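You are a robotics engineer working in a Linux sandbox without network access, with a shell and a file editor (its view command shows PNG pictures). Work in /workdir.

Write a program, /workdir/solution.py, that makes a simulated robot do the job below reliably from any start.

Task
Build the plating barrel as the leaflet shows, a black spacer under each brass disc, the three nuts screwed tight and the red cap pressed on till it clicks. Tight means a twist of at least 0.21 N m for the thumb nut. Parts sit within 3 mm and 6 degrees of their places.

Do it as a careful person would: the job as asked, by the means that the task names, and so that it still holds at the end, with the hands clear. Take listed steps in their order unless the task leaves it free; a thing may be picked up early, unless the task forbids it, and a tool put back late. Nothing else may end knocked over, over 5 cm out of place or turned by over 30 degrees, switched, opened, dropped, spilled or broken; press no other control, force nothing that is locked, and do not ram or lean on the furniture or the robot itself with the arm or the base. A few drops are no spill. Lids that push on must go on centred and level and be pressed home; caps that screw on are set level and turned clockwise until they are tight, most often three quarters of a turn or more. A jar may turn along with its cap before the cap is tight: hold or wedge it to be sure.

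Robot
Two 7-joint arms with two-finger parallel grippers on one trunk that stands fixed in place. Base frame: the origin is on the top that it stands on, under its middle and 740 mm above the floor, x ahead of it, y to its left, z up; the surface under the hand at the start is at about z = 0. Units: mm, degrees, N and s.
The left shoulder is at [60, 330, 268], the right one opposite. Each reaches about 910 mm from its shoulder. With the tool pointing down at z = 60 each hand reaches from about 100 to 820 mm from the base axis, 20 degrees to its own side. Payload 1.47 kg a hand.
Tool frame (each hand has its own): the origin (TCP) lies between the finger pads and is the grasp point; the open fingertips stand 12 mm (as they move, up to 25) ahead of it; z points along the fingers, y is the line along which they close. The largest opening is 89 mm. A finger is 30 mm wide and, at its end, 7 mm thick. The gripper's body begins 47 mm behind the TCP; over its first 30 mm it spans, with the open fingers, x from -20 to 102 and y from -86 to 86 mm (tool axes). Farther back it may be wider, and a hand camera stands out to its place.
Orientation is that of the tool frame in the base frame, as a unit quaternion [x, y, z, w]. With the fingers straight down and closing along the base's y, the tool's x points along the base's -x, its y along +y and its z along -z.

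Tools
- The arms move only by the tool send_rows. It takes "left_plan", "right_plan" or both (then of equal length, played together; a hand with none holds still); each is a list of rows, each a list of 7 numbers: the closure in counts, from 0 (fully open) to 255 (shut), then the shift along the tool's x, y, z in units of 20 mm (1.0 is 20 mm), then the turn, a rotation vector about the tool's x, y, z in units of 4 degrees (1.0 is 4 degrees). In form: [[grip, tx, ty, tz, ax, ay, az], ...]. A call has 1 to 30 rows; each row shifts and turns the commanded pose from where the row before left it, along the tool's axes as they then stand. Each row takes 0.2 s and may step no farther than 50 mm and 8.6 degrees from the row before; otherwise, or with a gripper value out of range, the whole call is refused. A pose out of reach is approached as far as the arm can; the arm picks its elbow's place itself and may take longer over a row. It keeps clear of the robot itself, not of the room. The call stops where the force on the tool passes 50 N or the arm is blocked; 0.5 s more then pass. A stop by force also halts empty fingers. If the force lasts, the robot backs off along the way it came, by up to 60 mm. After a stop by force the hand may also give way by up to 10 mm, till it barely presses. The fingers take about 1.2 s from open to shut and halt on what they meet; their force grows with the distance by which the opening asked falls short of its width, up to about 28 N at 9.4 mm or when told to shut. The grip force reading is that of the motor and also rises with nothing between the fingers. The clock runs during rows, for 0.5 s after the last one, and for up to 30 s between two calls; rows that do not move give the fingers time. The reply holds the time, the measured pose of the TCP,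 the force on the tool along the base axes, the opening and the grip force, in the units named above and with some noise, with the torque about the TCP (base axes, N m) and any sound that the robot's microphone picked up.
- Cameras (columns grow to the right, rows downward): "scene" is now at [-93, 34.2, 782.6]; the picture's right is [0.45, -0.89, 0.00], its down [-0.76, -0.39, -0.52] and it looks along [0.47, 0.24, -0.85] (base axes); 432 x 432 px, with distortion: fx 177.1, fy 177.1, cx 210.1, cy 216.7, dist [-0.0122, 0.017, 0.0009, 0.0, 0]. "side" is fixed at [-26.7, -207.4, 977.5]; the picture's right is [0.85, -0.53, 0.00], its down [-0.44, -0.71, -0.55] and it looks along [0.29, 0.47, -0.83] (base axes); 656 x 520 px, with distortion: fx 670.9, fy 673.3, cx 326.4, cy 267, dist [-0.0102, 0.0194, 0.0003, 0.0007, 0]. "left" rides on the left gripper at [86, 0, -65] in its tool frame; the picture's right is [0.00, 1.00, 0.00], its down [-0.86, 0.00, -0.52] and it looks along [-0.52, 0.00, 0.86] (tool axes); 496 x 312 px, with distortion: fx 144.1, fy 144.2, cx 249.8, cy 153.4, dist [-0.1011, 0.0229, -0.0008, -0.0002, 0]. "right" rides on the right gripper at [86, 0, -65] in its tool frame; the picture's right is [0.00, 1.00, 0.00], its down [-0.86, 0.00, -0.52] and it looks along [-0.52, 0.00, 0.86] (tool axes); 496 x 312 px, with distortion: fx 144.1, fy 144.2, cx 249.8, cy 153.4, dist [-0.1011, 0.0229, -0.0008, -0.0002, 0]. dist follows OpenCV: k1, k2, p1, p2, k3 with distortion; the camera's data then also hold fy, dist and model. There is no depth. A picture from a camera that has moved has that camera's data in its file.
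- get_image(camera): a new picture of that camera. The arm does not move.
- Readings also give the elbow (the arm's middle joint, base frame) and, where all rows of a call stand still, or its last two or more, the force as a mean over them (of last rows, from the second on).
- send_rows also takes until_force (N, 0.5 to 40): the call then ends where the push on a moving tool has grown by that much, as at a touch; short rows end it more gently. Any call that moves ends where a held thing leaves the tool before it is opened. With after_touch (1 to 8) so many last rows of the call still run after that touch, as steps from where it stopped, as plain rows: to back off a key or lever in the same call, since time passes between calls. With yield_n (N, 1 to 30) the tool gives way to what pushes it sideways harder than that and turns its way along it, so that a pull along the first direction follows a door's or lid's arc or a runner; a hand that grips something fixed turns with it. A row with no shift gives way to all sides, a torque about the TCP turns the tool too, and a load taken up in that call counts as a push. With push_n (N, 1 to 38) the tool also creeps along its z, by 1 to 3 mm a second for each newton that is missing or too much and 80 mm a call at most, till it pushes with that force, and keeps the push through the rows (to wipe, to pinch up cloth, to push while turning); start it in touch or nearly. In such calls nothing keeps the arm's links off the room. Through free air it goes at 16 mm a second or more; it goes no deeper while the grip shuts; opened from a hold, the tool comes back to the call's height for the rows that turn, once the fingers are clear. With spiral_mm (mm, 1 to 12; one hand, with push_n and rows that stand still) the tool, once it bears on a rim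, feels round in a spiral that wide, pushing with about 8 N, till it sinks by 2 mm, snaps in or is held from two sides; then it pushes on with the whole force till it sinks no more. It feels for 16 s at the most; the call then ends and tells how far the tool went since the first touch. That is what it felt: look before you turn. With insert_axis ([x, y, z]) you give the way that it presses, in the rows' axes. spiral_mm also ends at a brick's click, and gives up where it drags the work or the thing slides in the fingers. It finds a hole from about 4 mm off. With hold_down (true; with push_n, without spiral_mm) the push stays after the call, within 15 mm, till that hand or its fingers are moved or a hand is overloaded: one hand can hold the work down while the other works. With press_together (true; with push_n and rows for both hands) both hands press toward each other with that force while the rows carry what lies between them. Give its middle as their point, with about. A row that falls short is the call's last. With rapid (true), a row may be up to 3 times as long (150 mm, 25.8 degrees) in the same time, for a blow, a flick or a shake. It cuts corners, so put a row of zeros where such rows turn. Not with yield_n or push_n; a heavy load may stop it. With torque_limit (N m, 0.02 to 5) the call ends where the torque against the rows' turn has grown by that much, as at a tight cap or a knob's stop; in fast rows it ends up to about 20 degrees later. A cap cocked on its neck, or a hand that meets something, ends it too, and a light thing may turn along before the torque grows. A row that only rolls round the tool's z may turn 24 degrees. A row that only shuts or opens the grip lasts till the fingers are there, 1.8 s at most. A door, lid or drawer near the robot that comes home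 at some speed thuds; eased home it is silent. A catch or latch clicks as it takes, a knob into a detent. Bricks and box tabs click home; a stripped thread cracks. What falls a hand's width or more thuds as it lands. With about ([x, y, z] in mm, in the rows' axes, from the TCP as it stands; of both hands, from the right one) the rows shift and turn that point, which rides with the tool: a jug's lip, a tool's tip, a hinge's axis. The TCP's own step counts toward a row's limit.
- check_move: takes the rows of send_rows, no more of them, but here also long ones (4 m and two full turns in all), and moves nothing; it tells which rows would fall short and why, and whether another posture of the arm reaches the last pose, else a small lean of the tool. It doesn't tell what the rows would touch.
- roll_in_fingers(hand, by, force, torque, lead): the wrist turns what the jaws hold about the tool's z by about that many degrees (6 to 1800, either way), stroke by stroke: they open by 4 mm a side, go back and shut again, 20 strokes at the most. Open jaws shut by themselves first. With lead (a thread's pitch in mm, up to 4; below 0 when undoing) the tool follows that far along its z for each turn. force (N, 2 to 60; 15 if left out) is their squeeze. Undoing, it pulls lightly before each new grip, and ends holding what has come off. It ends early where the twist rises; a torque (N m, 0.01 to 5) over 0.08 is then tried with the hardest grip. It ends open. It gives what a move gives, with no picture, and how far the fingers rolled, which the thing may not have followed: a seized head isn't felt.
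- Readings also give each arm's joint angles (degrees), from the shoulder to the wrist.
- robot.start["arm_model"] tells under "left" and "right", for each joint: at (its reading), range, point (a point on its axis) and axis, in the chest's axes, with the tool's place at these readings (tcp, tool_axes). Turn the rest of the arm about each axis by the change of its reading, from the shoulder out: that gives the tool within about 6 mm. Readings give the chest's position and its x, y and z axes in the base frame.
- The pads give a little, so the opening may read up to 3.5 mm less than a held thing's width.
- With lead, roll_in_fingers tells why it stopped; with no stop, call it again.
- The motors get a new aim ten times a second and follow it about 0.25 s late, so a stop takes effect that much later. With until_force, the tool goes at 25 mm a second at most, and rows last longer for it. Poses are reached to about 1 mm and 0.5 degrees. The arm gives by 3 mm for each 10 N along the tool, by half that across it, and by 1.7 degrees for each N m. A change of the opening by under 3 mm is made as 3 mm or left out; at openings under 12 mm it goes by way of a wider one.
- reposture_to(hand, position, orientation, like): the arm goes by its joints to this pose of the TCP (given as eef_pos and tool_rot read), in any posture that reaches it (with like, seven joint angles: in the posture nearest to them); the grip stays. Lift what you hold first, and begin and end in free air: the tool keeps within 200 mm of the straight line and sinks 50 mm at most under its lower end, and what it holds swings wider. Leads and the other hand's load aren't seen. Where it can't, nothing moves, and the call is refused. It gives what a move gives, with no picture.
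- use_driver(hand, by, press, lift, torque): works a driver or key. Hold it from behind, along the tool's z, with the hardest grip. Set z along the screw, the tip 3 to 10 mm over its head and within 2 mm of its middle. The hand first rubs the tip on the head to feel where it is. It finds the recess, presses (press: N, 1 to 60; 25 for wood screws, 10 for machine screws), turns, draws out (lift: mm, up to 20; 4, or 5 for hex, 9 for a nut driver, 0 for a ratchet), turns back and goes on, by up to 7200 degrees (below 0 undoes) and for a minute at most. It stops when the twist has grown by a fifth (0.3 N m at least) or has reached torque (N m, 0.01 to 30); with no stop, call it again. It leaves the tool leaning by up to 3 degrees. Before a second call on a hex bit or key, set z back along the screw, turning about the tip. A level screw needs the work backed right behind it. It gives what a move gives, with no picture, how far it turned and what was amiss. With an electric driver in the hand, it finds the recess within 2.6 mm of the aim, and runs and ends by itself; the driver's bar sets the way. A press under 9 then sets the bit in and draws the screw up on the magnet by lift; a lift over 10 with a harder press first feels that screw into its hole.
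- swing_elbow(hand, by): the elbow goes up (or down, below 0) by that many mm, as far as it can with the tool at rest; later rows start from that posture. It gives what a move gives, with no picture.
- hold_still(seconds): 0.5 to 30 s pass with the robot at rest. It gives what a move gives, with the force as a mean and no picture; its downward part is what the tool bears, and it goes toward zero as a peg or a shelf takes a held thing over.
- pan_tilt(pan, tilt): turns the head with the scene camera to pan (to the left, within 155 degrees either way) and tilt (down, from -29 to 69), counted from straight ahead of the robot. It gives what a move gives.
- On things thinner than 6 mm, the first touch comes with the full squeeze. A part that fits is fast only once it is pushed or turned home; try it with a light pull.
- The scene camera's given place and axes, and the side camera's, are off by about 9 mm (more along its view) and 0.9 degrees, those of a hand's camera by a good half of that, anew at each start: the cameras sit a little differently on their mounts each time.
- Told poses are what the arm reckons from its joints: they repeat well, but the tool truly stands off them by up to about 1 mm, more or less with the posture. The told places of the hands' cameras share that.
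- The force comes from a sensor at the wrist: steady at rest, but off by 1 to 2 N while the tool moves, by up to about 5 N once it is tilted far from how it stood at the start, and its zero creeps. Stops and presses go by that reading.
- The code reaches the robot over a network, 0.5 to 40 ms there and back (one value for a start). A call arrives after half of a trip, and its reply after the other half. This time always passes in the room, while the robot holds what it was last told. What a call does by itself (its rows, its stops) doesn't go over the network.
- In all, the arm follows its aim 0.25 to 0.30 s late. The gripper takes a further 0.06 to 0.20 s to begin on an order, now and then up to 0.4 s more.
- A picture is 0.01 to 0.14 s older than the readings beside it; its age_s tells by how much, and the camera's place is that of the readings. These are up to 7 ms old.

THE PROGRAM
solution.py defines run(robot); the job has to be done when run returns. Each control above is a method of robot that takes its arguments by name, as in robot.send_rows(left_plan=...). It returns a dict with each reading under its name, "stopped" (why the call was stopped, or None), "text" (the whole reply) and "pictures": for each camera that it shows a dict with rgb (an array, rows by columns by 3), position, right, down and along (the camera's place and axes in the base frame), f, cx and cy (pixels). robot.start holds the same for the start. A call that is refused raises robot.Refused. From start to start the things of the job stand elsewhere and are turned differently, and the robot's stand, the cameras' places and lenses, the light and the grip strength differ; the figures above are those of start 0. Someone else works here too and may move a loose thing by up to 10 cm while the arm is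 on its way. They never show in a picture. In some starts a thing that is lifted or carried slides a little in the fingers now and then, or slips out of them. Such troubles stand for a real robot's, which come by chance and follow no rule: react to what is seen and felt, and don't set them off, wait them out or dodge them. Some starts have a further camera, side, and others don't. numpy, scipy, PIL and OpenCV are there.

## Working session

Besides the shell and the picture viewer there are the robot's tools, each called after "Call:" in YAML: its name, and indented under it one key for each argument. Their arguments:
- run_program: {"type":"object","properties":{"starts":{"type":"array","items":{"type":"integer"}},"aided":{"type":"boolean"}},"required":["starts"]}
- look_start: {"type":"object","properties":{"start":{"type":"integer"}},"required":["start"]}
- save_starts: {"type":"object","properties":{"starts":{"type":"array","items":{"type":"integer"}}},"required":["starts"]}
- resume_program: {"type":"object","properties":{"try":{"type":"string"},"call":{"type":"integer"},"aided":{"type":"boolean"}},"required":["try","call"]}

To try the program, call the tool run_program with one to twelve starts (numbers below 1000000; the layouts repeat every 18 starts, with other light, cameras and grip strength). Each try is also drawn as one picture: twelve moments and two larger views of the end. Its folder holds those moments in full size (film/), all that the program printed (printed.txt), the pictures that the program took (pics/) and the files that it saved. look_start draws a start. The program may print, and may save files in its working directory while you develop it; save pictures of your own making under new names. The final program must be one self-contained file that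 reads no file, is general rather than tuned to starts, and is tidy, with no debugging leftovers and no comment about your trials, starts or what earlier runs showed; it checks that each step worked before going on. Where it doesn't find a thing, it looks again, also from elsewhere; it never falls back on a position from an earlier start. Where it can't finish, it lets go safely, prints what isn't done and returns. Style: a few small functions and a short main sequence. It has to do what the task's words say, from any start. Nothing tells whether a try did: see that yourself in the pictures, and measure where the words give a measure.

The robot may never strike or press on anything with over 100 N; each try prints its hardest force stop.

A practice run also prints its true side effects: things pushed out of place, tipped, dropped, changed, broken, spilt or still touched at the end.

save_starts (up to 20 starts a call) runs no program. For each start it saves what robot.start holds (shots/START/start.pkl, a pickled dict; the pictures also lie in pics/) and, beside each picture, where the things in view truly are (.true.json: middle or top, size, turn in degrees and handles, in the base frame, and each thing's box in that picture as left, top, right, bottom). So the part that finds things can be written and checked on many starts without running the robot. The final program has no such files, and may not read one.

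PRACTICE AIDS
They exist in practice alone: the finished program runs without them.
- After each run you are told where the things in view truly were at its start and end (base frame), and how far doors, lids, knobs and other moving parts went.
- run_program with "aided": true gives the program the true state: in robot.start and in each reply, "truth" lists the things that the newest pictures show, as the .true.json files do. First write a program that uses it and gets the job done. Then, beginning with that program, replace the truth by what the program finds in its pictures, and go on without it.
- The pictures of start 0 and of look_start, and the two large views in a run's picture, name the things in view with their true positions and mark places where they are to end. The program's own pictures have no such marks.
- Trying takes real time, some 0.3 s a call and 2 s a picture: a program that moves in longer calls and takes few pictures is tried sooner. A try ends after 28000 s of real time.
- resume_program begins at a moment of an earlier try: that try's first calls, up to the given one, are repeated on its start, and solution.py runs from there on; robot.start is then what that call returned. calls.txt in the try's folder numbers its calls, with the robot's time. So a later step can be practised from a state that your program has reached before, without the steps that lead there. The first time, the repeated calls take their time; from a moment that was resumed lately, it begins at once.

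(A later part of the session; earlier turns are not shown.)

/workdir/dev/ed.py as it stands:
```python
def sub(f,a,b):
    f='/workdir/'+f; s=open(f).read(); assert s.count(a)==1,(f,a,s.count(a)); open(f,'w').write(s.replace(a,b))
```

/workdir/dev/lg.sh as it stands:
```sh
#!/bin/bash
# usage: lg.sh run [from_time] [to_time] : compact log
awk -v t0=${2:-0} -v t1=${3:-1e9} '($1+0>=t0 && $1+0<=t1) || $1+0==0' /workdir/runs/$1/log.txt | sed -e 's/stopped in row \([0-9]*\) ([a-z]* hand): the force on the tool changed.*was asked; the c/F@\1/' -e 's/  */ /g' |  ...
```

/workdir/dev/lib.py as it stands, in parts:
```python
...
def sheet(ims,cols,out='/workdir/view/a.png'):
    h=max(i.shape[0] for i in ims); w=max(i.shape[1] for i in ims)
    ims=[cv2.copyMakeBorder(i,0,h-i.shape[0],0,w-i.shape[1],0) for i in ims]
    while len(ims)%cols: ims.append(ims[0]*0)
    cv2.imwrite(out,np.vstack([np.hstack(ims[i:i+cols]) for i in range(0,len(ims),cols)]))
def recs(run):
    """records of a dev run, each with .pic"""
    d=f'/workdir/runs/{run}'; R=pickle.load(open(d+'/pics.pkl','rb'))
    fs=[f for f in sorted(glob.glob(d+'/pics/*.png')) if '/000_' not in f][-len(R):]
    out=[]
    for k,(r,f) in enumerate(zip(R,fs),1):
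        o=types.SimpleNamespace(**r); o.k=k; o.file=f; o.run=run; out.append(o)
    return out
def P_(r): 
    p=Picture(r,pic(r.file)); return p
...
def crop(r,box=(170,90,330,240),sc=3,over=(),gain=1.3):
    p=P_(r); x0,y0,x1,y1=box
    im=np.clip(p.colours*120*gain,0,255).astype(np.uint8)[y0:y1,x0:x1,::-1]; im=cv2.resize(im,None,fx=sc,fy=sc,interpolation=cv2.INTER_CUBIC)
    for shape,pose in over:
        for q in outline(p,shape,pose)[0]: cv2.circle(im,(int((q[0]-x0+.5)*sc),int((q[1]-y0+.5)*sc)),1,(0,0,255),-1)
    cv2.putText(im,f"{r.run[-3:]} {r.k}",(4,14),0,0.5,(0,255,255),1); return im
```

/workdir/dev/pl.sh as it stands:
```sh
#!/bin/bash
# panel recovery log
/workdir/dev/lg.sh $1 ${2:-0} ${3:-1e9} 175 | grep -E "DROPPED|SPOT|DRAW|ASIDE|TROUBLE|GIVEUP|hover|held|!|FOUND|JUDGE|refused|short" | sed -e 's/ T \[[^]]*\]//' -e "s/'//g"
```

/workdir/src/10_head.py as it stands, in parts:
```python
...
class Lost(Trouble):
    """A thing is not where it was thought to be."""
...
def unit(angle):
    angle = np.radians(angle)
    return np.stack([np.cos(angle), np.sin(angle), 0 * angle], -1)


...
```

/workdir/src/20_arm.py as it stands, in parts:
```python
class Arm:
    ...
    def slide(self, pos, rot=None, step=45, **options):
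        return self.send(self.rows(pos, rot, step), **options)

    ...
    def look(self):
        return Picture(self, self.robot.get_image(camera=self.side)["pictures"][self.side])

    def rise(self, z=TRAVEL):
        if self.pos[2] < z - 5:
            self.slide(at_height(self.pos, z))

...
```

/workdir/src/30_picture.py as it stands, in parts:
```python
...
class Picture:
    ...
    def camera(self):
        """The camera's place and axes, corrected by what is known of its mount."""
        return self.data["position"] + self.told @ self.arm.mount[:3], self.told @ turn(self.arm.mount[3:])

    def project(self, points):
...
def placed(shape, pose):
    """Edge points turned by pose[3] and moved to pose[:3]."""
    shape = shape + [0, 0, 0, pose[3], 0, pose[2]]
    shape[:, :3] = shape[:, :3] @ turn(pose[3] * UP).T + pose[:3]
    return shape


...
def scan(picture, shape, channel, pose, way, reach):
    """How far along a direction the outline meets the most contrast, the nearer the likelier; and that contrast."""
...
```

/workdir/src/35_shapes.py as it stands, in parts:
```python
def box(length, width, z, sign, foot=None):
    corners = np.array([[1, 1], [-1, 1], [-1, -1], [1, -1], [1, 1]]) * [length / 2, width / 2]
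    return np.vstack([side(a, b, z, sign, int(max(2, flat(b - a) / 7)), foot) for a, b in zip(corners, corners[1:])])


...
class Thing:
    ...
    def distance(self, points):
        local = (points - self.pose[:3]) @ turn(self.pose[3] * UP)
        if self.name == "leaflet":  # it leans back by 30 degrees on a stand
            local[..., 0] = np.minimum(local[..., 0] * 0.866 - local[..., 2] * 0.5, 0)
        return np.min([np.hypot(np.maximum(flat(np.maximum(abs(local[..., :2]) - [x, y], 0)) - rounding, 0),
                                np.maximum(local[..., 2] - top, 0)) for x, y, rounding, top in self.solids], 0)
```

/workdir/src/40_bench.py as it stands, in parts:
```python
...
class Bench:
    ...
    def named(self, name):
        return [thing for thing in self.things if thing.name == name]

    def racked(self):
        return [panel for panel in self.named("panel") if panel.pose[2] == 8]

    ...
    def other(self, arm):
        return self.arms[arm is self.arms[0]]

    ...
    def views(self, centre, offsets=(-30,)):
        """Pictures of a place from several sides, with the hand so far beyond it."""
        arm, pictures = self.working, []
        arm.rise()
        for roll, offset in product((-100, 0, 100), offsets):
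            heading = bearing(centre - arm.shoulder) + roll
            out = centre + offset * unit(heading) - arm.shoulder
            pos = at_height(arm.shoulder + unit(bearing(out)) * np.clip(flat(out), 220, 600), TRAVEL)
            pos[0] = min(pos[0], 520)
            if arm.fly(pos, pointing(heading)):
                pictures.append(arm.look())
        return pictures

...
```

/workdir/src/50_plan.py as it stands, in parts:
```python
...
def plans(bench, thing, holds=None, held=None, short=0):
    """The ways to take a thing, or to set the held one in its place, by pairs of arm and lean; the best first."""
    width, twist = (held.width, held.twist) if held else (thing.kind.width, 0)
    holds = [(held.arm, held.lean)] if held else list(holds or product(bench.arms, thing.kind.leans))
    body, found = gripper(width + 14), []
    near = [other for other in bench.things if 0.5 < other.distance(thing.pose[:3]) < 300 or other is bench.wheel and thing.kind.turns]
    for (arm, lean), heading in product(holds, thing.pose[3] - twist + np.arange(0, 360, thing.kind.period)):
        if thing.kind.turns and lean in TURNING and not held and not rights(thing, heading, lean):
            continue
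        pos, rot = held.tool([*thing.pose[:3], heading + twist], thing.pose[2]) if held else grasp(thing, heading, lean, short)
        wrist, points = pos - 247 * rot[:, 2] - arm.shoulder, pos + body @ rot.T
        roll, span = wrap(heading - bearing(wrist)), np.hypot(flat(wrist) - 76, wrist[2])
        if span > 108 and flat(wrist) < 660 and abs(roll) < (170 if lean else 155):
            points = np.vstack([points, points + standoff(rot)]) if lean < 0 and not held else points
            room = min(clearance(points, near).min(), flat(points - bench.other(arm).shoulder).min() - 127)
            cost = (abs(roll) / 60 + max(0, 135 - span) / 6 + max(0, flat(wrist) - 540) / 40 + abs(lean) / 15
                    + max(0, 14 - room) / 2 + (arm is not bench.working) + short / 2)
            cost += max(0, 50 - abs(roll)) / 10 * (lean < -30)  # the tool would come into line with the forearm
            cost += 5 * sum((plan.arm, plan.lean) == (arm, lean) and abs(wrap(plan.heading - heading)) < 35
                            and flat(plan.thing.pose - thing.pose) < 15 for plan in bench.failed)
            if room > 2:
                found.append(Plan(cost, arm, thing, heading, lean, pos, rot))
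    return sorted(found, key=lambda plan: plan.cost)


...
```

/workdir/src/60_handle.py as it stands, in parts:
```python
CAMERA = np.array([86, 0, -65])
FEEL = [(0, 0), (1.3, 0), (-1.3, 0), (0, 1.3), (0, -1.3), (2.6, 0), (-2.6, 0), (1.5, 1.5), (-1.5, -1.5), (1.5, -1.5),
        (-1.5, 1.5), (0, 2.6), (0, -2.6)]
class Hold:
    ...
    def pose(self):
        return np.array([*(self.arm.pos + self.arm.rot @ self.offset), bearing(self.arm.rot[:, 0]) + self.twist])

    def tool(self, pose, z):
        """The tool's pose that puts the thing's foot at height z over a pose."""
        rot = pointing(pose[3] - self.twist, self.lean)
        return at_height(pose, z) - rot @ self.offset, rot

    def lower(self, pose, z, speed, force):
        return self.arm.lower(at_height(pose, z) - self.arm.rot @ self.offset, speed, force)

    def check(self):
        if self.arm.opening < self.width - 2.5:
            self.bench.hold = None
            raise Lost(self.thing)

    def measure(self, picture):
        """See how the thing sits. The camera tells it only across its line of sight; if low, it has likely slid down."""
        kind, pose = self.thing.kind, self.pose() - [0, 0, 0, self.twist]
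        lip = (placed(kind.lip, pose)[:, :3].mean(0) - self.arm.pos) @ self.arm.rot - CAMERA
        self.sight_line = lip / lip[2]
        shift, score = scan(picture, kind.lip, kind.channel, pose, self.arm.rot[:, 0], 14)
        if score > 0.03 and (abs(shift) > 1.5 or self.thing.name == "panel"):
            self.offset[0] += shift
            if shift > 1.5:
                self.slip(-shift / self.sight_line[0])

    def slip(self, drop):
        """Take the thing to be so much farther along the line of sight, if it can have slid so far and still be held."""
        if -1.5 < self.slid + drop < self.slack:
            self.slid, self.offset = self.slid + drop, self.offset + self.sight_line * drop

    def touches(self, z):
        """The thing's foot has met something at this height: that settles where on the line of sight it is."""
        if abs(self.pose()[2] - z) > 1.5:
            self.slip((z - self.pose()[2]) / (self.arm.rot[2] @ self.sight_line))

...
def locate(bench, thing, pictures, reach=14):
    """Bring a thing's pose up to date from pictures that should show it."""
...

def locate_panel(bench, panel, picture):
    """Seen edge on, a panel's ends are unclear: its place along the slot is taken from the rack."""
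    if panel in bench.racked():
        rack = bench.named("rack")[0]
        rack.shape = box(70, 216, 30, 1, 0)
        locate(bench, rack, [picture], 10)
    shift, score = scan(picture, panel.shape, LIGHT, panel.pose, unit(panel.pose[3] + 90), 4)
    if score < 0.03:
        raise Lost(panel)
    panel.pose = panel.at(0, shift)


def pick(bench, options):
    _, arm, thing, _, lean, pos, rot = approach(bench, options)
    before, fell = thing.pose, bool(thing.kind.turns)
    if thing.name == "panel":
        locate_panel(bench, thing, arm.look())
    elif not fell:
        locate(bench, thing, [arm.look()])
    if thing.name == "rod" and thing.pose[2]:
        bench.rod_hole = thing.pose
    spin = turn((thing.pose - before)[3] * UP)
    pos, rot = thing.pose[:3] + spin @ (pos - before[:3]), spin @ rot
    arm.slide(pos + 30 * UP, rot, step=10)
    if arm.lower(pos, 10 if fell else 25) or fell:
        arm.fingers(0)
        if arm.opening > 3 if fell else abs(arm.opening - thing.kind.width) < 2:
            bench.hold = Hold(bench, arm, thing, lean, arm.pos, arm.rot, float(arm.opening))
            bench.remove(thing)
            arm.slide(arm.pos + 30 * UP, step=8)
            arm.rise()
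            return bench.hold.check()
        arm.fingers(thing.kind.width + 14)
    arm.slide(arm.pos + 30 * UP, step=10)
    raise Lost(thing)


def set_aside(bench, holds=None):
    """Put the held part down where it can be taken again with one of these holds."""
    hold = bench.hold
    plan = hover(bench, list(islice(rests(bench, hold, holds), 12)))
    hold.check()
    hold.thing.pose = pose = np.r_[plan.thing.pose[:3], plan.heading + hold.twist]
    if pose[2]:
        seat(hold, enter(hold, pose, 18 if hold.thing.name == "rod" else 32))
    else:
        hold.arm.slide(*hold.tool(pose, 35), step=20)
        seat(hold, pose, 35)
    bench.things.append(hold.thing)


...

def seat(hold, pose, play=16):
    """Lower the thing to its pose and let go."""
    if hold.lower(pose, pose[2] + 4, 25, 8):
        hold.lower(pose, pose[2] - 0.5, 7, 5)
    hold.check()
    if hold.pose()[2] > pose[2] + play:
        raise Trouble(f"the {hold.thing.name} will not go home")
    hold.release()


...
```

```bash
cd /workdir && for s in 1 2 4 6 8; do echo == $s; dev/pl.sh 042_start$s 125 | awk '/hover (spacer|disc)/{exit} {print}' | cut -c1-125; done
```

```text
== 1
 136.9 #80 hover panel l [144 491 8] h=111 lean=0 cost=3.8
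 146.9 #88 DROPPED panel [143.7 489.4 61.6 110.3] [143.8 493.2 161.8]
 149.2 #90 TROUBLE the panel is not where it should be [g, pick, check, __init__]
 162.3 #102 SPOT pics26-31 [ 75.2 569.7 3.1] up [ 1 99 0] yaw 95 score 1.76 true [ 74. 569. 3. -175. 90.]
 179.5 #114 SPOT pics26-37 [ 75.4 569.1 2.7] up [ 0 99 0] yaw 95 score 3.42 true [ 74. 569. 3. -175. 90.]
 191.4 #117 hover lying panel l [ 75 569 0] h=95 lean=40 cost=3.2
 203.5 #123 held lying panel 48.0
 207.7 #125 hover panel l [143 492 8] h=-159 lean=-50 cost=7.7
 215.0 #129 ! l [167.9 502.3 106.2] F [-0.2 -1.2 -1.2] op 48.0 FORCE
 217.2 #131 ASIDE panel [144. 492.6 8. 291. ]
 223.1 #135 hover panel l [175 504 8] h=111 lean=0 cost=3.9
 232.2 #142 held panel 4.8
 233.9 #144 hover panel l [282 356 16] h=39 lean=0 cost=0.5
 246.6 #151 ! l [282.9 356.3 117.4] F [-0.3 0. 0. ] op 4.8 FORCE
 254.3 #159 hover panel l [207 516 8] h=111 lean=0 cost=4.7
 264.4 #167 ! l [260.8 415. 289.3] F [-0.2 -0.1 -0.4] op 10.8 thud 
 264.4 #167 DROPPED panel [208. 516.3 188.7 111.1] [260.8 415. 289.3]
 266.3 #169 TROUBLE the panel is not where it should be [g, pick, check, __init__]
 280.1 #181 SPOT pics42-47 [206.9 517.7 66.7] up [ 0 0 99] yaw 152 score 0.43 true [207. 518. 53. -69. 0.]
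 286.0 #184 hover panel l [239 528 7] h=111 lean=0 cost=4.8
 295.1 #191 held panel 4.8
 298.5 #193 hover panel l [264 307 16] h=-81 lean=0 cost=1.3
 319.9 #208 hover panel l [270 541 7] h=111 lean=0 cost=1.2
 329.8 #216 DROPPED panel [264.9 540.6 86.7 111.8] [270.5 541.4 187.9]
 332.2 #218 TROUBLE the panel is not where it should be [g, pick, check, __init__]
 345.5 #230 SPOT pics52-57 [633.8 435. 40.1] up [ 7 56 81] yaw 165 score 0.09 true [ 283. 356. 61. -141. 0.]
 375.4 #251 SPOT pics52-67 [ 87.7 -732.2 63.3] up [37 52 76] yaw -13 score 0.00 true [264. 307. 61. 99. 0.]
 400.9 #264 SPOT pics52-73 [ 702.6 -745.7 98.4] up [27 91 30] yaw -156 score 0.00 true [264. 307. 61. 99. 0.]
 436.4 #286 SPOT pics52-83 [ 705.5 -457.6 151.8] up [56 54 61] yaw 89 score 0.00 true [264. 307. 61. 99. 0.]
 470.4 #298 SPOT pics52-89 [-98.4 600.7 107.9] up [ 5 73 67] yaw 53 score 0.00 true [112. 481. 53. -69. 0.]
 523.0 #320 SPOT pics52-99 [-137.4 585.6 142.7] up [30 83 44] yaw -10 score 0.00 true [112. 481. 53. -69. 0.]
 523.0 #320 GIVEUP a panel is nowhere to be seen
== 2
 137.3 #80 hover panel l [263 308 8] h=-90 lean=0 cost=4.8
 147.5 #88 ! l [263.1 311. 245.7] F [ 0.2 -0.6 -0.1] op 9.9 thud 
 147.5 #88 DROPPED panel [262.2 308.2 145.7 -90.3] [263.1 311. 245.7]
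 149.2 #90 TROUBLE the panel is not where it should be [g, pick, check, __init__]
 159.6 #102 SPOT pics26-31 [294.8 395.6 11.5] up [ 6 99 5] yaw -50 score 1.86 true [293. 397. 9. 38. 86.]
 176.2 #114 SPOT pics26-37 [294.6 395.6 12. ] up [ 6 99 3] yaw 130 score 3.62 true [293. 397. 9. 38. 86.]
 188.9 #117 hover lying panel l [272 421 9] h=-50 lean=0 cost=9.5
 200.4 #123 TROUBLE the lying panel is not where it should be [g, pick, check, __init__]
 211.1 #135 SPOT pics38-43 [306.3 322.2 40.1] up [91 18 36] yaw 98 score 0.10 true [300. 308. 53. -90. 3.]
 240.9 #156 SPOT pics38-53 [301.8 319.1 49.9] up [26 6 96] yaw 105 score 0.13 true [300. 308. 53. -90. 3.]
 268.8 #170 SPOT pics38-59 [301.9 317.5 51.1] up [25 6 96] yaw 106 score 0.22 true [300. 308. 53. -90. 3.]
 268.8 #170 GIVEUP a panel lies where the hands cannot get at it
 287.0 #171 ! l [290.9 404. 289.6] F [ 0.1 -0.5 -0.1] op 32.0 thud 
== 4
 136.6 #81 hover panel l [205 210 8] h=-84 lean=0 cost=4.5
 146.1 #89 ! l [205.6 213.3 237.4] F [ 0.2 -0.1 -0.2] op 9.9 thud 
 146.1 #89 DROPPED panel [207.8 208.6 136.7 -85. ] [205.6 213.3 237.4]
 148.2 #91 TROUBLE the panel is not where it should be [g, pick, check, __init__]
 159.0 #103 SPOT pics26-31 [220.7 130.1 3.3] up [ 0 99 1] yaw -121 score 1.50 true [219. 129. 3. 151. 90.]
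 175.1 #115 SPOT pics26-37 [220.3 130.2 4. ] up [ 1 99 2] yaw 60 score 3.14 true [219. 129. 3. 151. 90.]
 187.7 #117 hover lying panel l [208 137 6] h=-120 lean=0 cost=6.4
 194.6 #120 ! l [208. 137.3 29.3] F [0.4 0. 0.6] op 0.0 FORCE
 195.7 #121 ! l [203. 134.3 29.6] F [ 0.5 -0.1 -0.4] op 0.0 stopped in row 3 (left hand): the force on the tool passed its li
 197.5 #122 DRAW [-67.6 -18.1 0. ]
 210.2 #131 refused reposture_to it found no way there; nothing moved
 214.8 #135 SPOT pics38-42 [216.3 126.8 5.2] up [10 99 0] yaw 61 score 1.72 true [215. 125. 3. 151. 90.]
 236.6 #150 SPOT pics38-48 [216.7 126.8 4.8] up [ 4 99 2] yaw 61 score 3.34 true [215. 125. 3. 151. 90.]
 247.7 #152 hover lying panel l [204 133 6] h=-150 lean=0 cost=5.5
 254.7 #155 ! l [205.7 133.3 29.3] F [ 0.6 -0.2 0.3] op 0.0 FORCE
 256.4 #156 ! l [187.2 127.3 29.4] F [-0.1 0.3 0.1] op 0.0 stopped in row 6 (left hand): the force on the tool passed its lim
 258.1 #157 DRAW [-67.6 -18.1 0. ]
 272.6 #166 refused reposture_to it found no way there; nothing moved
 276.4 #170 SPOT pics49-53 [201.4 120.8 5.1] up [ 8 99 0] yaw 61 score 1.69 true [200. 118. 3. 151. 90.]
 283.1 #172 hover lying panel r [189 127 6] h=30 lean=0 cost=4.9
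 291.3 #175 ! r [189. 127.1 28.9] F [ 0.5 -0.2 0.4] op 0.0 FORCE
 297.7 #177 DRAW [-100. 0. 0.]
 302.9 #183 refused reposture_to it found no way there; nothing moved
 306.8 #187 SPOT pics54-58 [113. 123.3 3.4] up [ 0 99 0] yaw -120 score 1.68 true [112. 123. 3. 150. 90.]
 313.7 #190 hover lying panel r [96 93 0] h=60 lean=0 cost=3.4
 325.6 #196 held lying panel 47.9
 330.4 #198 hover lying panel r [100 102 0] h=-30 lean=0 cost=4.8
 338.2 #203 ASIDE lying panel [100. 102. 0. 150.]
 344.5 #210 refused reposture_to it found no way there; nothing moved
 348.4 #214 SPOT pics59-63 [100.6 103. 3.4] up [ 1 99 0] yaw 151 score 1.66 true [100. 103. 3. 60. 90.]
 364.9 #220 hover lying panel l [100 102 0] h=-29 lean=-50 cost=6.3
 378.8 #227 held lying panel 47.9
 382.6 #229 hover panel l [100 102 0] h=-60 lean=40 cost=5.0
 390.2 #234 ASIDE panel [100. 102. 0. 30.]
 395.7 #238 hover panel l [100 102 0] h=30 lean=0 cost=3.2
 404.5 #245 held panel 5.0
 405.8 #247 hover panel l [264 84 16] h=30 lean=0 cost=1.3
 426.5 #262 hover panel l [172 209 8] h=-84 lean=0 cost=2.8
 436.4 #270 DROPPED panel [170.5 211.8 67.6 -84.7] [168.8 211. 169.2]
 438.8 #272 TROUBLE the panel is not where it should be [g, pick, check, __init__]
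 450.4 #284 SPOT pics68-73 [169.6 207.9 67.3] up [ 3 2 99] yaw -52 score 0.53 true [170. 208. 53. -84. 0.]
 457.1 #287 hover panel l [172 210 8] h=-84 lean=20 cost=3.5
 465.8 #294 held panel 5.3
 468.0 #296 hover panel l [238 39 16] h=-90 lean=20 cost=1.8
 471.4 #300 ! l [237.8 36.2 235.3] F [0.4 0.1 0.2] op 5.0 FORCE
 474.2 #302 ! l [238.1 35. 235.5] F [0.5 0.2 0.4] op 5.0 FORCE
 476.3 #304 ! l [237.8 36.1 235.3] F [0.4 0. 0.3] op 5.0 FORCE
 478.3 #306 ! l [236.8 35.7 235.4] F [ 0.3 -0.1 0.3] op 5.0 FORCE
 480.3 #308 ! l [238. 36. 235.3] F [ 0.3 -0.1 0.4] op 5.0 FORCE
 482.3 #310 ! l [238.3 35. 235.3] F [0.5 0. 0.1] op 5.0 FORCE
 484.4 #312 ! l [237.9 36.5 235.2] F [0.4 0.2 0.5] op 5.0 FORCE
 486.4 #314 ! l [236.8 35.3 235.3] F [ 0.4 -0.2 0.4] op 5.0 FORCE
 488.5 #316 ! l [238.8 36.2 235.3] F [0.5 0. 0.5] op 5.3 FORCE
 490.7 #318 ! l [238.5 35.7 235.3] F [0.3 0. 0.3] op 5.0 FORCE
 492.8 #320 ! l [237.6 36. 235.3] F [0.3 0.2 0.5] op 5.0 FORCE
 494.9 #322 ! l [237.6 36.1 235.3] F [ 0.4 -0.1 0.3] op 5.0 FORCE
 496.9 #324 ! l [238.6 35.8 235.3] F [0.5 0.1 0.4] op 5.3 FORCE
 497.6 #325 TROUBLE the panel will not go in [persist, persist, fit_panel, enter]
 500.6 #328 hover panel l [203 213 8] h=-84 lean=20 cost=3.7
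 507.8 #332 ! l [204.7 211.6 136.9] F [0.7 0.4 0.3] op 5.0 FORCE
 510.2 #334 ASIDE panel [203.9 213.7 8. 275.8]
 513.8 #338 hover panel l [237 217 8] h=-84 lean=0 cost=3.8
 522.5 #345 held panel 5.0
 523.8 #347 hover panel l [237 38 15] h=-90 lean=0 cost=0.5
 545.3 #362 hover panel l [203 212 7] h=96 lean=0 cost=2.7
 553.4 #369 TROUBLE the panel is not where it should be [fetch, g, pick, __init__]
 569.0 #382 SPOT pics80-85 [203.6 226. 55.6] up [87 5 48] yaw 93 score 0.44 true [203. 227. 53. -84. 55.]
 575.4 #385 hover lying panel l [203 247 85] h=-86 lean=0 cost=3.2
 587.2 #392 ! l [276.7 73.6 290.1] F [0.2 0. 0. ] op 10.9 thud 
 587.2 #392 DROPPED lying panel [203.8 247.6 269.7 -85.6] [276.7 73.6 290.1]
 589.1 #394 TROUBLE the lying panel is not where it should be [g, pick, check, __init__]
 600.6 #406 SPOT pics86-91 [255.5 141.6 5.1] up [ 7 99 0] yaw -151 score 1.78 true [254. 140. 3. -61. 90.]
 616.5 #418 SPOT pics86-97 [255.4 141.4 4.6] up [ 3 99 0] yaw 27 score 3.37 true [254. 140. 3. -61. 90.]
 616.5 #418 GIVEUP a panel lies where the hands cannot get at it
== 6
 134.7 #82 hover panel l [247 254 8] h=-84 lean=0 cost=4.8
 144.8 #90 ! l [247.5 256.3 283.6] F [-0.2 -0.2 0.1] op 10.1 thud 
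 144.8 #90 DROPPED panel [245.9 250.3 183.1 -86. ] [247.5 256.3 283.6]
 146.5 #92 TROUBLE the panel is not where it should be [g, pick, check, __init__]
 157.3 #104 SPOT pics26-31 [268.8 179.3 33.6] up [75 59 27] yaw 100 score 1.22 true [269. 178. 35. -14. 75.]
 173.8 #116 SPOT pics26-37 [268.8 179.4 34.9] up [77 56 26] yaw 101 score 2.28 true [269. 178. 35. -14. 75.]
 184.8 #118 hover lying panel l [254 209 40] h=90 lean=0 cost=3.4
 190.6 #121 ! l [254.9 208.9 77.6] F [-0.4 0.4 0.7] op 0.0 FORCE
 198.1 #123 DRAW [125.6 -33.6 0. ]
 212.7 #135 SPOT pics38-43 [285.7 176.7 17.1] up [28 95 11] yaw -66 score 1.58 true [285. 175. 16. 23. 79.]
 230.1 #147 SPOT pics38-49 [285.5 176.5 18. ] up [26 95 11] yaw 115 score 3.30 true [285. 175. 16. 23. 79.]
 230.1 #147 GIVEUP a panel lies where the hands cannot get at it
== 8
 128.9 #73 ! l [280.6 143.5 145.9] F [-0.5 0.6 0.4] op 10.0 FORCE
 136.4 #81 hover panel l [265 288 8] h=-84 lean=0 cost=4.3
 146.7 #89 ! l [279. 143.8 290.8] F [-0.4 0.7 0.4] op 10.8 thud 
 146.7 #89 DROPPED panel [264.7 293.7 187.9 -85.4] [279. 143.8 290.8]
 148.6 #91 TROUBLE the panel is not where it should be [g, pick, check, __init__]
 159.5 #103 SPOT pics26-31 [266.9 255.2 54.8] up [67 7 73] yaw 93 score 0.29 true [267. 249. 55. -86. 51.]
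 165.8 #106 hover lying panel l [267 269 90] h=98 lean=0 cost=5.0
 176.4 #112 held lying panel 5.1
 180.2 #114 hover lying panel l [300 436 0] h=0 lean=0 cost=0.4
 187.8 #119 ASIDE lying panel [300. 436. 0. 180.]
 200.7 #132 SPOT pics32-37 [623.1 -61.3 50.1] up [59 17 78] yaw 142 score 0.03 true [401. 303. 53. -86. 0.]
 229.7 #153 SPOT pics32-47 [303.5 434. 25.5] up [99 10 0] yaw -1 score 0.48 true [ 303. 433. 24. -180. 90.]
 257.8 #167 SPOT pics32-53 [303.7 433.9 25.4] up [99 9 1] yaw 179 score 0.67 true [ 303. 433. 24. -180. 90.]
 272.1 #170 hover lying edgewise panel l [303 433 0] h=-1 lean=40 cost=2.9
 283.1 #176 held lying edgewise panel 4.9
 286.6 #178 hover panel l [264 294 8] h=-86 lean=-50 cost=7.9
 296.8 #183 ! l [263. 314.4 98.3] F [-0.2 -0.4 0.9] op 4.9 FORCE
 298.9 #185 ASIDE panel [264.9 294.5 8. 274.4]
 303.5 #189 hover panel l [298 297 8] h=-86 lean=0 cost=4.4
 312.5 #196 held panel 4.9
 315.5 #198 hover panel l [274 195 16] h=6 lean=0 cost=0.6
 328.0 #205 ! l [272.5 194.6 116.7] F [-0.4 0.1 0.9] op 4.9 FORCE
 336.7 #213 hover panel l [332 299 8] h=-85 lean=0 cost=4.9
 346.3 #221 DROPPED panel [332.8 299.3 56.9 -87.2] [332.6 299.9 157.4]
 348.8 #223 TROUBLE the panel is not where it should be [g, pick, check, __init__]
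 359.4 #235 SPOT pics58-63 [332.1 310.8 57.6] up [95 6 27] yaw -86 score 0.31 true [332. 312. 53. -86. 66.]
 365.0 #238 hover lying panel l [332 316 62] h=95 lean=0 cost=5.4
 375.6 #244 held lying panel 4.9
 379.1 #246 hover lying panel l [300 436 0] h=-0 lean=0 cost=0.4
 383.8 #248 ! l [305.4 435.1 68.8] F [ 0. -0.3 1.2] op 4.9 FORCE
 385.9 #250 ASIDE lying panel [300. 436. 0. 0.]
 399.2 #263 SPOT pics64-69 [601.6 -23.4 49. ] up [88 10 45] yaw -80 score 0.02 true [402. 304. 53. -86. 0.]
 430.0 #284 SPOT pics64-79 [302.5 435.8 25.6] up [99 9 3] yaw -0 score 0.52 true [ 301. 435. 24. -180. 90.]
 461.0 #298 SPOT pics64-85 [302.4 436. 25.7] up [99 9 3] yaw -1 score 0.67 true [ 301. 435. 24. -180. 90.]
 477.2 #301 hover lying edgewise panel l [302 435 0] h=-1 lean=40 cost=2.9
 488.4 #307 held lying edgewise panel 4.9
 491.9 #309 hover panel l [332 299 8] h=-85 lean=-50 cost=7.8
 498.3 #312 ! l [330.6 318.9 122.2] F [0. 0. 0.2] op 4.9 FORCE
 505.3 #317 ! l [330.9 318.6 98.1] F [0.2 0.4 1.1] op 4.9 FORCE
 507.2 #319 ASIDE panel [332.6 299.5 8. 274.8]
 511.5 #323 hover panel l [366 302 8] h=-85 lean=0 cost=5.0
 520.2 #330 held panel 4.9
 521.7 #332 hover panel l [232 164 16] h=-114 lean=0 cost=1.2
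 541.4 #347 hover panel l [400 305 8] h=-85 lean=0 cost=1.4
 551.3 #355 ! l [327. 208.2 289.8] F [ 0.3 0.4 -0.2] op 10.8 thud 
 551.3 #355 DROPPED panel [397.7 304.3 188. -84.9] [327. 208.2 289.8]
 553.2 #357 TROUBLE the panel is not where it should be [g, pick, check, __init__]
 564.7 #369 SPOT pics90-95 [278.7 235. 15.4] up [31 94 8] yaw -175 score 1.53 true [276. 236. 13. 96. 90.]
 582.6 #381 SPOT pics90-101 [278.4 235.1 17.3] up [38 92 4] yaw -175 score 3.02 true [276. 236. 13. 96. 90.]
 582.6 #381 GIVEUP a panel lies where the hands cannot get at it
```

```bash
cd /workdir && for s in 3 7 14; do echo == $s; dev/pl.sh 042_start$s 125 | awk '/hover (spacer|disc)/{exit} {print}' | cut -c1-118 | awk '!(/FORCE/ && p ~ /FORCE/){print} {p=$0}' | head -48; done; dev/lg.sh 042_start4 455 470 | cut -c1-150
```

```text
== 3
 138.4 #80 hover panel l [221 241 8] h=-108 lean=0 cost=5.2
 148.5 #88 DROPPED panel [ 220.9 240.7 68.1 -107.8] [222.5 243.7 168.8]
 150.7 #90 TROUBLE the panel is not where it should be [g, pick, check, __init__]
 161.5 #102 SPOT pics26-31 [292.9 317.2 2.9] up [ 1 99 0] yaw 164 score 1.72 true [292. 318. 3. 74. 90.]
 178.5 #114 SPOT pics26-37 [292.9 317.1 2.8] up [ 1 99 0] yaw 164 score 3.42 true [292. 318. 3. 74. 90.]
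 187.5 #117 hover lying panel l [260 326 0] h=-16 lean=0 cost=10.3
 194.8 #120 ! l [261.4 326.1 22.5] F [0.2 0. 0.9] op 62.5 FORCE
 199.6 #123 held lying panel 48.1
 202.2 #125 hover lying panel l [440 324 0] h=30 lean=0 cost=0.6
 208.7 #128 ! l [412.1 307.6 26.1] F [0.7 0.7 1.7] op 48.1 FORCE
 210.9 #130 ASIDE lying panel [440. 324. 0. 210.]
 226.4 #143 SPOT pics38-43 [439.3 324.2 2.6] up [ 0 99 0] yaw 30 score 1.50 true [438. 323. 3. 120. 90.]
 234.1 #146 hover lying panel l [439 324 0] h=30 lean=40 cost=3.6
 246.3 #152 held lying panel 48.1
 249.9 #154 hover panel l [460 344 0] h=90 lean=-50 cost=5.3
 256.0 #157 ! l [460.6 317.9 90.6] F [0.7 0.2 0.7] op 48.1 FORCE
 258.4 #159 ASIDE panel [460. 344. 0. 180.]
 264.8 #163 hover panel l [460 344 0] h=0 lean=0 cost=1.4
 266.4 #165 TROUBLE the panel is not where it should be [g, pick, locate_panel, __init__]
 280.8 #178 SPOT pics45-50 [461.5 343.9 45.5] up [ 1 1 99] yaw -44 score 0.20 true [ 460. 343. 45. -180. 180.]
 288.1 #181 hover panel l [461 343 0] h=5 lean=20 cost=3.9
 296.2 #187 ! l [460.6 344.7 134.4] F [ 0.5 -0.3 0. ] op 0.0 LEFT
 297.6 #188 TROUBLE the panel is not where it should be [g, pick, check, __init__]
 310.6 #200 SPOT pics52-57 [402.4 279.1 2.8] up [ 0 99 0] yaw 58 score 1.50 true [403. 280. 3. 149. 90.]
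 328.3 #212 SPOT pics52-63 [402.3 278.7 2.6] up [ 0 99 0] yaw -122 score 3.04 true [403. 280. 3. 149. 90.]
 337.0 #215 hover lying panel l [402 278 0] h=58 lean=40 cost=3.4
 349.0 #221 held lying panel 48.1
 353.6 #223 hover panel l [420 324 0] h=-90 lean=-50 cost=5.3
 361.6 #228 ASIDE panel [420. 324. 0. 0.]
 368.2 #232 hover panel l [420 324 0] h=0 lean=-20 cost=4.4
 370.7 #235 TROUBLE the panel is not where it should be [g, pick, locate_panel, __init__]
 384.8 #248 SPOT pics65-70 [421.1 362.2 2.7] up [ 0 99 0] yaw 89 score 1.47 true [420. 361. 3. 0. 90.]
 394.2 #251 hover lying panel l [421 362 0] h=-91 lean=40 cost=6.9
 406.4 #257 held lying panel 48.1
 409.2 #259 hover panel l [420 324 0] h=-90 lean=-50 cost=5.3
 417.3 #264 ASIDE panel [420. 324. 0. 0.]
 423.9 #268 hover panel l [420 324 0] h=0 lean=30 cost=5.1
 432.8 #275 held panel 5.2
 434.8 #277 hover panel l [250 81 16] h=32 lean=30 cost=3.1
 447.6 #284 ! l [255.8 84.9 121.6] F [0.5 0.2 0.6] op 4.8 FORCE
 456.2 #292 hover panel l [190 253 8] h=-107 lean=20 cost=3.9
 466.5 #300 DROPPED panel [ 189. 253.5 186.5 -107. ] [234.9 144.8 289.8]
 468.5 #302 TROUBLE the panel is not where it should be [g, pick, check, __init__]
 480.0 #314 SPOT pics75-80 [190.7 252.7 58.9] up [ 1 8 99] yaw 153 score 0.26 true [ 191. 251. 53. -107. 3.]
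 490.0 #317 hover panel l [255 233 8] h=-107 lean=0 cost=4.3
 499.3 #324 held panel 4.8
 501.1 #326 hover panel l [227 35 16] h=-88 lean=0 cost=0.5
 521.0 #341 hover panel l [286 223 8] h=-107 lean=0 cost=4.3
== 7
 135.8 #81 hover panel l [243 207 8] h=-87 lean=0 cost=4.3
 145.9 #89 ! l [242.9 209.2 270.1] F [-0.2 0.1 -0.1] op 10.1 thud 
 145.9 #89 DROPPED panel [240.8 207.8 168.8 -90.5] [242.9 209.2 270.1]
 147.9 #91 TROUBLE the panel is not where it should be [g, pick, check, __init__]
 160.8 #103 SPOT pics26-31 [263.8 210.6 68.6] up [ 0 46 88] yaw 3 score 0.37 true [262. 210. 68. -87. 27.]
 169.4 #106 hover lying panel l [279 211 88] h=-86 lean=0 cost=6.2
 184.5 #112 held lying panel 14.9
 189.0 #114 hover lying panel l [360 82 0] h=30 lean=0 cost=1.1
 191.5 #115 ! l [352.9 96. 118.4] F [-0.2 0.7 2.8] op 9.6 LEFT
 192.6 #116 ! l [352.8 96. 118.4] F [-0.4 0.5 1.1] op 9.6 FORCE
 192.6 #116 TROUBLE the lying panel is not where it should be [set_aside, seat, check, __init__]
 209.8 #129 SPOT pics32-37 [317.5 160. 66.2] up [ 2 89 45] yaw -61 score 0.70 true [318. 159. 53. 30. 0.]
 227.8 #141 SPOT pics32-43 [317.9 157.2 73.3] up [18 95 22] yaw -63 score 1.10 true [318. 159. 53. 30. 0.]
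 235.5 #142 ! l [351.8 237.1 290. ] F [-0.2 0.4 -0.2] op 62.4 thud, thud 
 238.6 #144 hover lying panel l [325 141 62] h=-63 lean=0 cost=1.7
 250.1 #150 held lying panel 48.0
 254.3 #152 hover lying panel l [360 82 0] h=30 lean=0 cost=6.1
 257.6 #153 ! l [381.6 88.3 78.7] F [-0.2 0.1 0. ] op 48.0 stopped in row 12 (left hand): the force on the tool passed
 258.7 #154 ! l [381.9 88.2 78.6] F [-0.3 0.4 1. ] op 48.0 FORCE
 258.7 #154 TROUBLE the lying panel will not go home [stand_panel, g, set_aside, seat]
 262.6 #157 hover lying panel l [360 82 0] h=0 lean=0 cost=10.6
 266.8 #159 ! l [379.1 82.1 59.8] F [ 0.1 0. -0.1] op 48.0 FORCE
 269.2 #161 ASIDE lying panel [360. 82. 0. 0.]
 285.4 #174 SPOT pics44-49 [436.5 80.1 3.4] up [ 0 99 0] yaw -167 score 1.76 true [437. 79. 3. 103. 90.]
 305.2 #186 SPOT pics44-55 [436.8 79.9 3.8] up [ 1 99 2] yaw -168 score 3.35 true [437. 79. 3. 103. 90.]
 314.7 #189 hover lying panel l [436 79 1] h=12 lean=0 cost=0.8
 326.9 #195 held lying panel 48.0
 329.2 #197 hover lying panel l [360 82 0] h=30 lean=0 cost=11.2
 333.4 #199 ! l [360.2 82. 55.4] F [-0.2 0.8 0.6] op 48.0 FORCE
 335.4 #201 ASIDE lying panel [360. 82. 0. 210.]
 352.0 #214 SPOT pics56-61 [358.7 79.9 37.9] up [ 6 99 0] yaw 32 score 1.82 true [360. 82. 35. 120. 90.]
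 358.2 #217 hover lying panel l [358 79 0] h=32 lean=40 cost=8.2
 364.2 #220 ! l [396.6 103.2 41.1] F [1.1 0.6 0.5] op 61.9 FORCE
 369.3 #223 held lying panel 48.0
 374.8 #225 hover panel l [243 209 8] h=-177 lean=-50 cost=11.6
 378.5 #227 ! l [284.1 210.6 134.8] F [ 0.6 0.1 -0.4] op 48.0 FORCE
 405.5 #252 TROUBLE the panel will not go in [stand_panel, g, set_aside, enter]
 408.2 #253 refused reposture_to it found no way there; nothing moved
 419.4 #257 hover panel l [320 122 0] h=120 lean=-50 cost=6.4
 427.2 #262 ASIDE panel [320. 122. 0. 210.]
 446.1 #275 SPOT pics62-67 [330.6 106.6 36.7] up [ 1 99 0] yaw 116 score 2.05 true [ 330. 107. 35. -154. 90.]
 454.9 #278 hover lying panel l [330 106 0] h=-64 lean=40 cost=5.5
 459.2 #281 ! l [349.4 66.4 57.5] F [0.2 0.5 0.5] op 61.9 FORCE
 464.2 #284 held lying panel 48.0
 468.9 #286 hover panel l [340 62 0] h=90 lean=-50 cost=7.0
 474.6 #289 ! l [340.5 4.5 94.1] F [0. 0.3 0.8] op 48.0 FORCE
 477.0 #291 ASIDE panel [340. 62. 0. 180.]
 482.8 #295 hover panel l [340 62 0] h=0 lean=0 cost=1.7
== 14
 131.4 #71 ! r [ 299.1 -168.4 156. ] F [ 0. -0.2 0.4] op 9.9 FORCE
 145.8 #85 hover panel r [121 -26 8] h=93 lean=0 cost=3.0
 156.1 #93 ! r [207.5 -91.2 290. ] F [-0.2 -0.3 -0.1] op 10.8 thud 
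 156.1 #93 DROPPED panel [121.4 -23.8 189.3 91.8] [207.5 -91.2 290. ]
 158.0 #95 TROUBLE the panel is not where it should be [g, pick, check, __init__]
 167.7 #100 refused reposture_to it found no way there; nothing moved
 176.0 #108 SPOT pics26-30 [ 105.9 -132.4 7.3] up [ 6 99 7] yaw 43 score 1.03 true [ 104. -131. 8. -46. 85.]
 176.0 #108 refused reposture_to it found no way there; nothing moved
 185.8 #112 refused reposture_to it found no way there; nothing moved
 185.8 #112 refused reposture_to it found no way there; nothing moved
 188.4 #114 SPOT pics26-33 [ 105.7 -132.4 7.4] up [ 5 99 7] yaw -137 score 1.64 true [ 104. -131. 8. -46. 85.]
 196.5 #117 hover lying panel l [ 105 -132 3] h=43 lean=0 cost=3.4
 208.5 #123 held lying panel 48.0
 211.4 #125 hover lying panel l [400 86 0] h=0 lean=0 cost=0.6
 219.8 #130 ASIDE lying panel [400. 86. 0. 180.]
 236.5 #143 SPOT pics34-39 [399.3 85.1 2.7] up [ 0 99 0] yaw -180 score 1.76 true [398. 86. 3. -90. 90.]
 243.7 #146 hover lying panel l [399 85 0] h=0 lean=40 cost=4.4
 255.7 #152 held lying panel 48.0
 260.5 #154 hover panel l [121 -23 8] h=-178 lean=-50 cost=6.8
 267.9 #158 ! l [146.1 -23.1 106.9] F [-1.1 0.7 0.6] op 48.0 FORCE
 270.0 #160 ASIDE panel [121.5 -23.3 8. 271.7]
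 276.8 #164 hover panel l [121 -23 8] h=-88 lean=0 cost=4.0
 289.3 #171 held panel 4.8
 291.8 #173 hover panel l [ 268 -114 16] h=-151 lean=0 cost=1.4
 311.9 #188 hover panel l [155 -21 8] h=-88 lean=0 cost=3.0
 321.4 #196 DROPPED panel [156.5 -19.3 114.7 -87.7] [157.3 -22.1 216. ]
 323.6 #198 TROUBLE the panel is not where it should be [g, pick, check, __init__]
 335.3 #210 SPOT pics44-49 [ 189.7 -110.7 13.2] up [12 99 5] yaw 92 score 2.36 true [ 188. -110. 11. -172. 86.]
 357.6 #225 SPOT pics44-55 [ 190.1 -110.1 14.8] up [ 9 99 2] yaw 91 score 4.36 true [ 188. -110. 11. -172. 86.]
 366.6 #228 hover lying panel r [189 -76 8] h=91 lean=0 cost=7.2
 377.1 #233 ! r [188.5 -74.8 56.8] F [-2.9 -1. 5.5] op 9.9 LEFT
 378.9 #234 TROUBLE the lying panel is not where it should be [g, pick, check, __init__]
 391.5 #246 SPOT pics56-61 [ 695.5 -242.2 30.5] up [44 80 39] yaw 137 score 0.05 true [ 268. -114. 61. -151. 0.]
 426.7 #269 SPOT pics56-71 [ 592.9 -679.9 50.9] up [42 73 53] yaw 145 score 0.02 true [ 268. -114. 61. -151. 0.]
 446.5 #281 SPOT pics56-77 [630.9 838.8 86.6] up [80 19 56] yaw 8 score 0.00 true [292. -16. 53. -88. 0.]
 486.1 #303 SPOT pics56-87 [ -3.3 487.2 51.4] up [65 47 58] yaw -137 score 0.00 true [190. -19. 53. -88. 0.]
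 520.6 #317 SPOT pics56-93 [ -24.2 -737.5 111.2] up [51 71 48] yaw -109 score 0.00 true [ 145. -742. 254. -121. 89.]
 552.8 #326 ! l [277.8 151.1 301.3] F [-0.1 0.6 0. ] op 0.0 stopped (left hand): the arm was blocked (upper arm on som
 567.6 #337 SPOT pics56-102 [608. 883.5 83.5] up [ 7 73 67] yaw 169 score 0.00 true [292. -16. 53. -88. 0.]
 567.6 #337 GIVEUP a panel is nowhere to be seen
 597.2 #338 ! r [ 227.3 -131.1 290. ] F [-0.3 -0.3 -0.1] op 31.9 thud 
 0.0 #0 STEP 0 survey
 457.1 #287 hover panel l [172 210 8] h=-84 lean=20 cost=3.5
 458.7 #289 locate rack pic74 moved [-2.4 -0.3 -0. ] score 0.43 support 0.56 
 458.7 #289 scan pic74 shift 1.2 score 0.13
 465.8 #294 held panel 5.3
 468.0 #296 hover panel l [238 39 16] h=-90 lean=20 cost=1.8
 468.9 #298 inhand panel true-est(tool) [ 1.6 -0.5 -1.1] tilt 1.0 op 5.3
 468.9 #298 locate wheel pic75 moved [-0.7 -0.6 0.2] score 0.46 support 0.46 err [-0.6 -1.2 0.2]
 468.9 #298 scan pic75 shift 1.6 score 0.40
 468.9 #298 offset panel [ 36.7 0. 107.3]
```

```bash
cd /workdir && cp -r src dev/src_042 && python3 - <<'E'
import sys; sys.path.insert(0,'dev')
from ed import sub
f='src/60_handle.py'
sub(f,'''        if self.arm.opening < self.width - 2.5:
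            self.bench.hold = None
            raise Lost(self.thing)
''','''        if self.thing.kind.turns and self.arm.opening > 3:  # a part that lay askew may settle between the fingers
            self.width = float(self.arm.opening)
        if self.arm.opening < self.width - 2.5:
            self.bench.hold = None
            raise Lost(self.thing)
''')
sub(f,'''        lip = (placed(kind.lip, pose)[:, :3].mean(0) - self.arm.pos) @ self.arm.rot - CAMERA
        self.sight_line = lip / lip[2]
        shift, score = scan(picture, kind.lip, kind.channel, pose, self.arm.rot[:, 0], 14)
        if score > 0.03 and (abs(shift) > 1.5 or self.thing.name == "panel"):
            self.offset[0] += shift
            if shift > 1.5:
                self.slip(-shift / self.sight_line[0])
''','''        lip, ahead = placed(kind.lip, pose)[:, :3].mean(0) - picture.camera()[0], unit(pose[3])
        self.sight_line = lip @ self.arm.rot / -lip[2]
        shift, score = scan(picture, kind.lip, kind.channel, pose, ahead, 14)
        if score > 0.03 and (abs(shift) > 1.5 or self.thing.name == "panel"):
            self.offset += shift * ahead @ self.arm.rot
            if shift > 1.5:
                self.slip(shift * lip[2] / (lip @ ahead))
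''')
sub(f,'''CAMERA = np.array([86, 0, -65])
''','')
sub(f,'''            self.slip((z - self.pose()[2]) / (self.arm.rot[2] @ self.sight_line))''','''            self.slip(self.pose()[2] - z)''')
sub(f,'''def locate_panel(bench, panel, picture):
    """Seen edge on, a panel's ends are unclear: its place along the slot is taken from the rack."""
    if panel in bench.racked():
        rack = bench.named("rack")[0]
        rack.shape = box(70, 216, 30, 1, 0)
        locate(bench, rack, [picture], 10)
''','''def locate_racked(bench, panel, picture):
    """Seen edge on, a panel's ends are unclear: its place along the slot is taken from the rack."""
    rack = bench.named("rack")[0]
    rack.shape = box(70, 216, 30, 1, 0)
    locate(bench, rack, [picture], 10)
''')
sub(f,'''    if thing.name == "panel":
        locate_panel(bench, thing, arm.look())
    elif not fell:
''','''    if thing in bench.racked():
        locate_racked(bench, thing, arm.look())
    elif not fell and thing.name != "panel":
''')
sub(f,'''        hold.arm.slide(*hold.tool(pose, 35), step=20)
        seat(hold, pose, 35)
''','''        hold.arm.slide(*hold.tool(pose, 100), step=20)
        seat(hold, pose, 100, 8)
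''')
sub(f,'''def seat(hold, pose, play=16):
    """Lower the thing to its pose and let go."""
    if hold.lower(pose, pose[2] + 4, 25, 8):
        hold.lower(pose, pose[2] - 0.5, 7, 5)
''','''def seat(hold, pose, play=16, beyond=0.5):
    """Lower the thing till it touches, at most `play` above its pose, or is a little beyond it; and let go."""
    if hold.lower(pose, pose[2] + 4, 25, 8):
        hold.lower(pose, pose[2] - beyond, 7, 5)
''')
f='src/50_plan.py'
sub(f,'''    near = [other for other in bench.things if 0.5 < other.distance(thing.pose[:3]) < 300 or other is bench.wheel and thing.kind.turns]
''','''    near = [other for other in bench.things if 0.5 < other.distance(thing.pose[:3]) < 300
            or thing.kind.turns and other.name in ("wheel", "panel")]
''')
f='src/40_bench.py'
sub(f,'''        arm, pictures = self.working, []
        arm.rise()
        for roll, offset in product((-100, 0, 100), offsets):''','''        arm, pictures = self.working, []
        arm.rise()
        for roll, offset in product((-100, 0, 100), offsets):''')
E
grep -n "def area" -A4 src/40_bench.py; cd dev; cat > t65.py <<'E'
from lib import *
R=recs('042_start1')
ims=[crop(r,(0,0,496,200),1,gain=1.2) for r in R[51:67]]
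sheet(ims,3)
for r in R[51:67]: print(r.k,r.pos.round(),P_(r).project(np.array([203,715,34.])).round())
E
python3 t65.py
```

```text
129:    def area(self):
130-        """Two corners of the stretch of bench that the kit stands on."""
131-        ys = [thing.pose[1] for thing in self.things if thing.name in ("tray", "rack", "wheel")]
132-        return (100, min(ys) - 60), (470, max(ys) + 280)
133-
52 [253. 566. 290.] [231. 167.]
53 [320. 471. 291.] [233. 196.]
54 [250. 520. 290.] [160.  61.]
55 [331. 601. 290.] [173. 117.]
56 [295. 524. 290.] [306.   8.]
57 [201. 590. 290.] [297.  79.]
58 [294. 563. 290.] [167.  93.]
59 [380. 330. 290.] [121. 173.]
60 [329.  62. 290.] [165. 239.]
61 [394. -68. 290.] [-11984. -12092.]
62 [259. 163. 290.] [-1744. -4231.]
63 [259. 498. 290.] [347.  69.]
64 [ 380. -329.  291.] [-232.  179.]
65 [328. -61. 290.] [-11984. -12092.]
66 [404. -89. 290.] [10561. -9314.]
67 [ 227. -131.  290.] [839.  69.]
```

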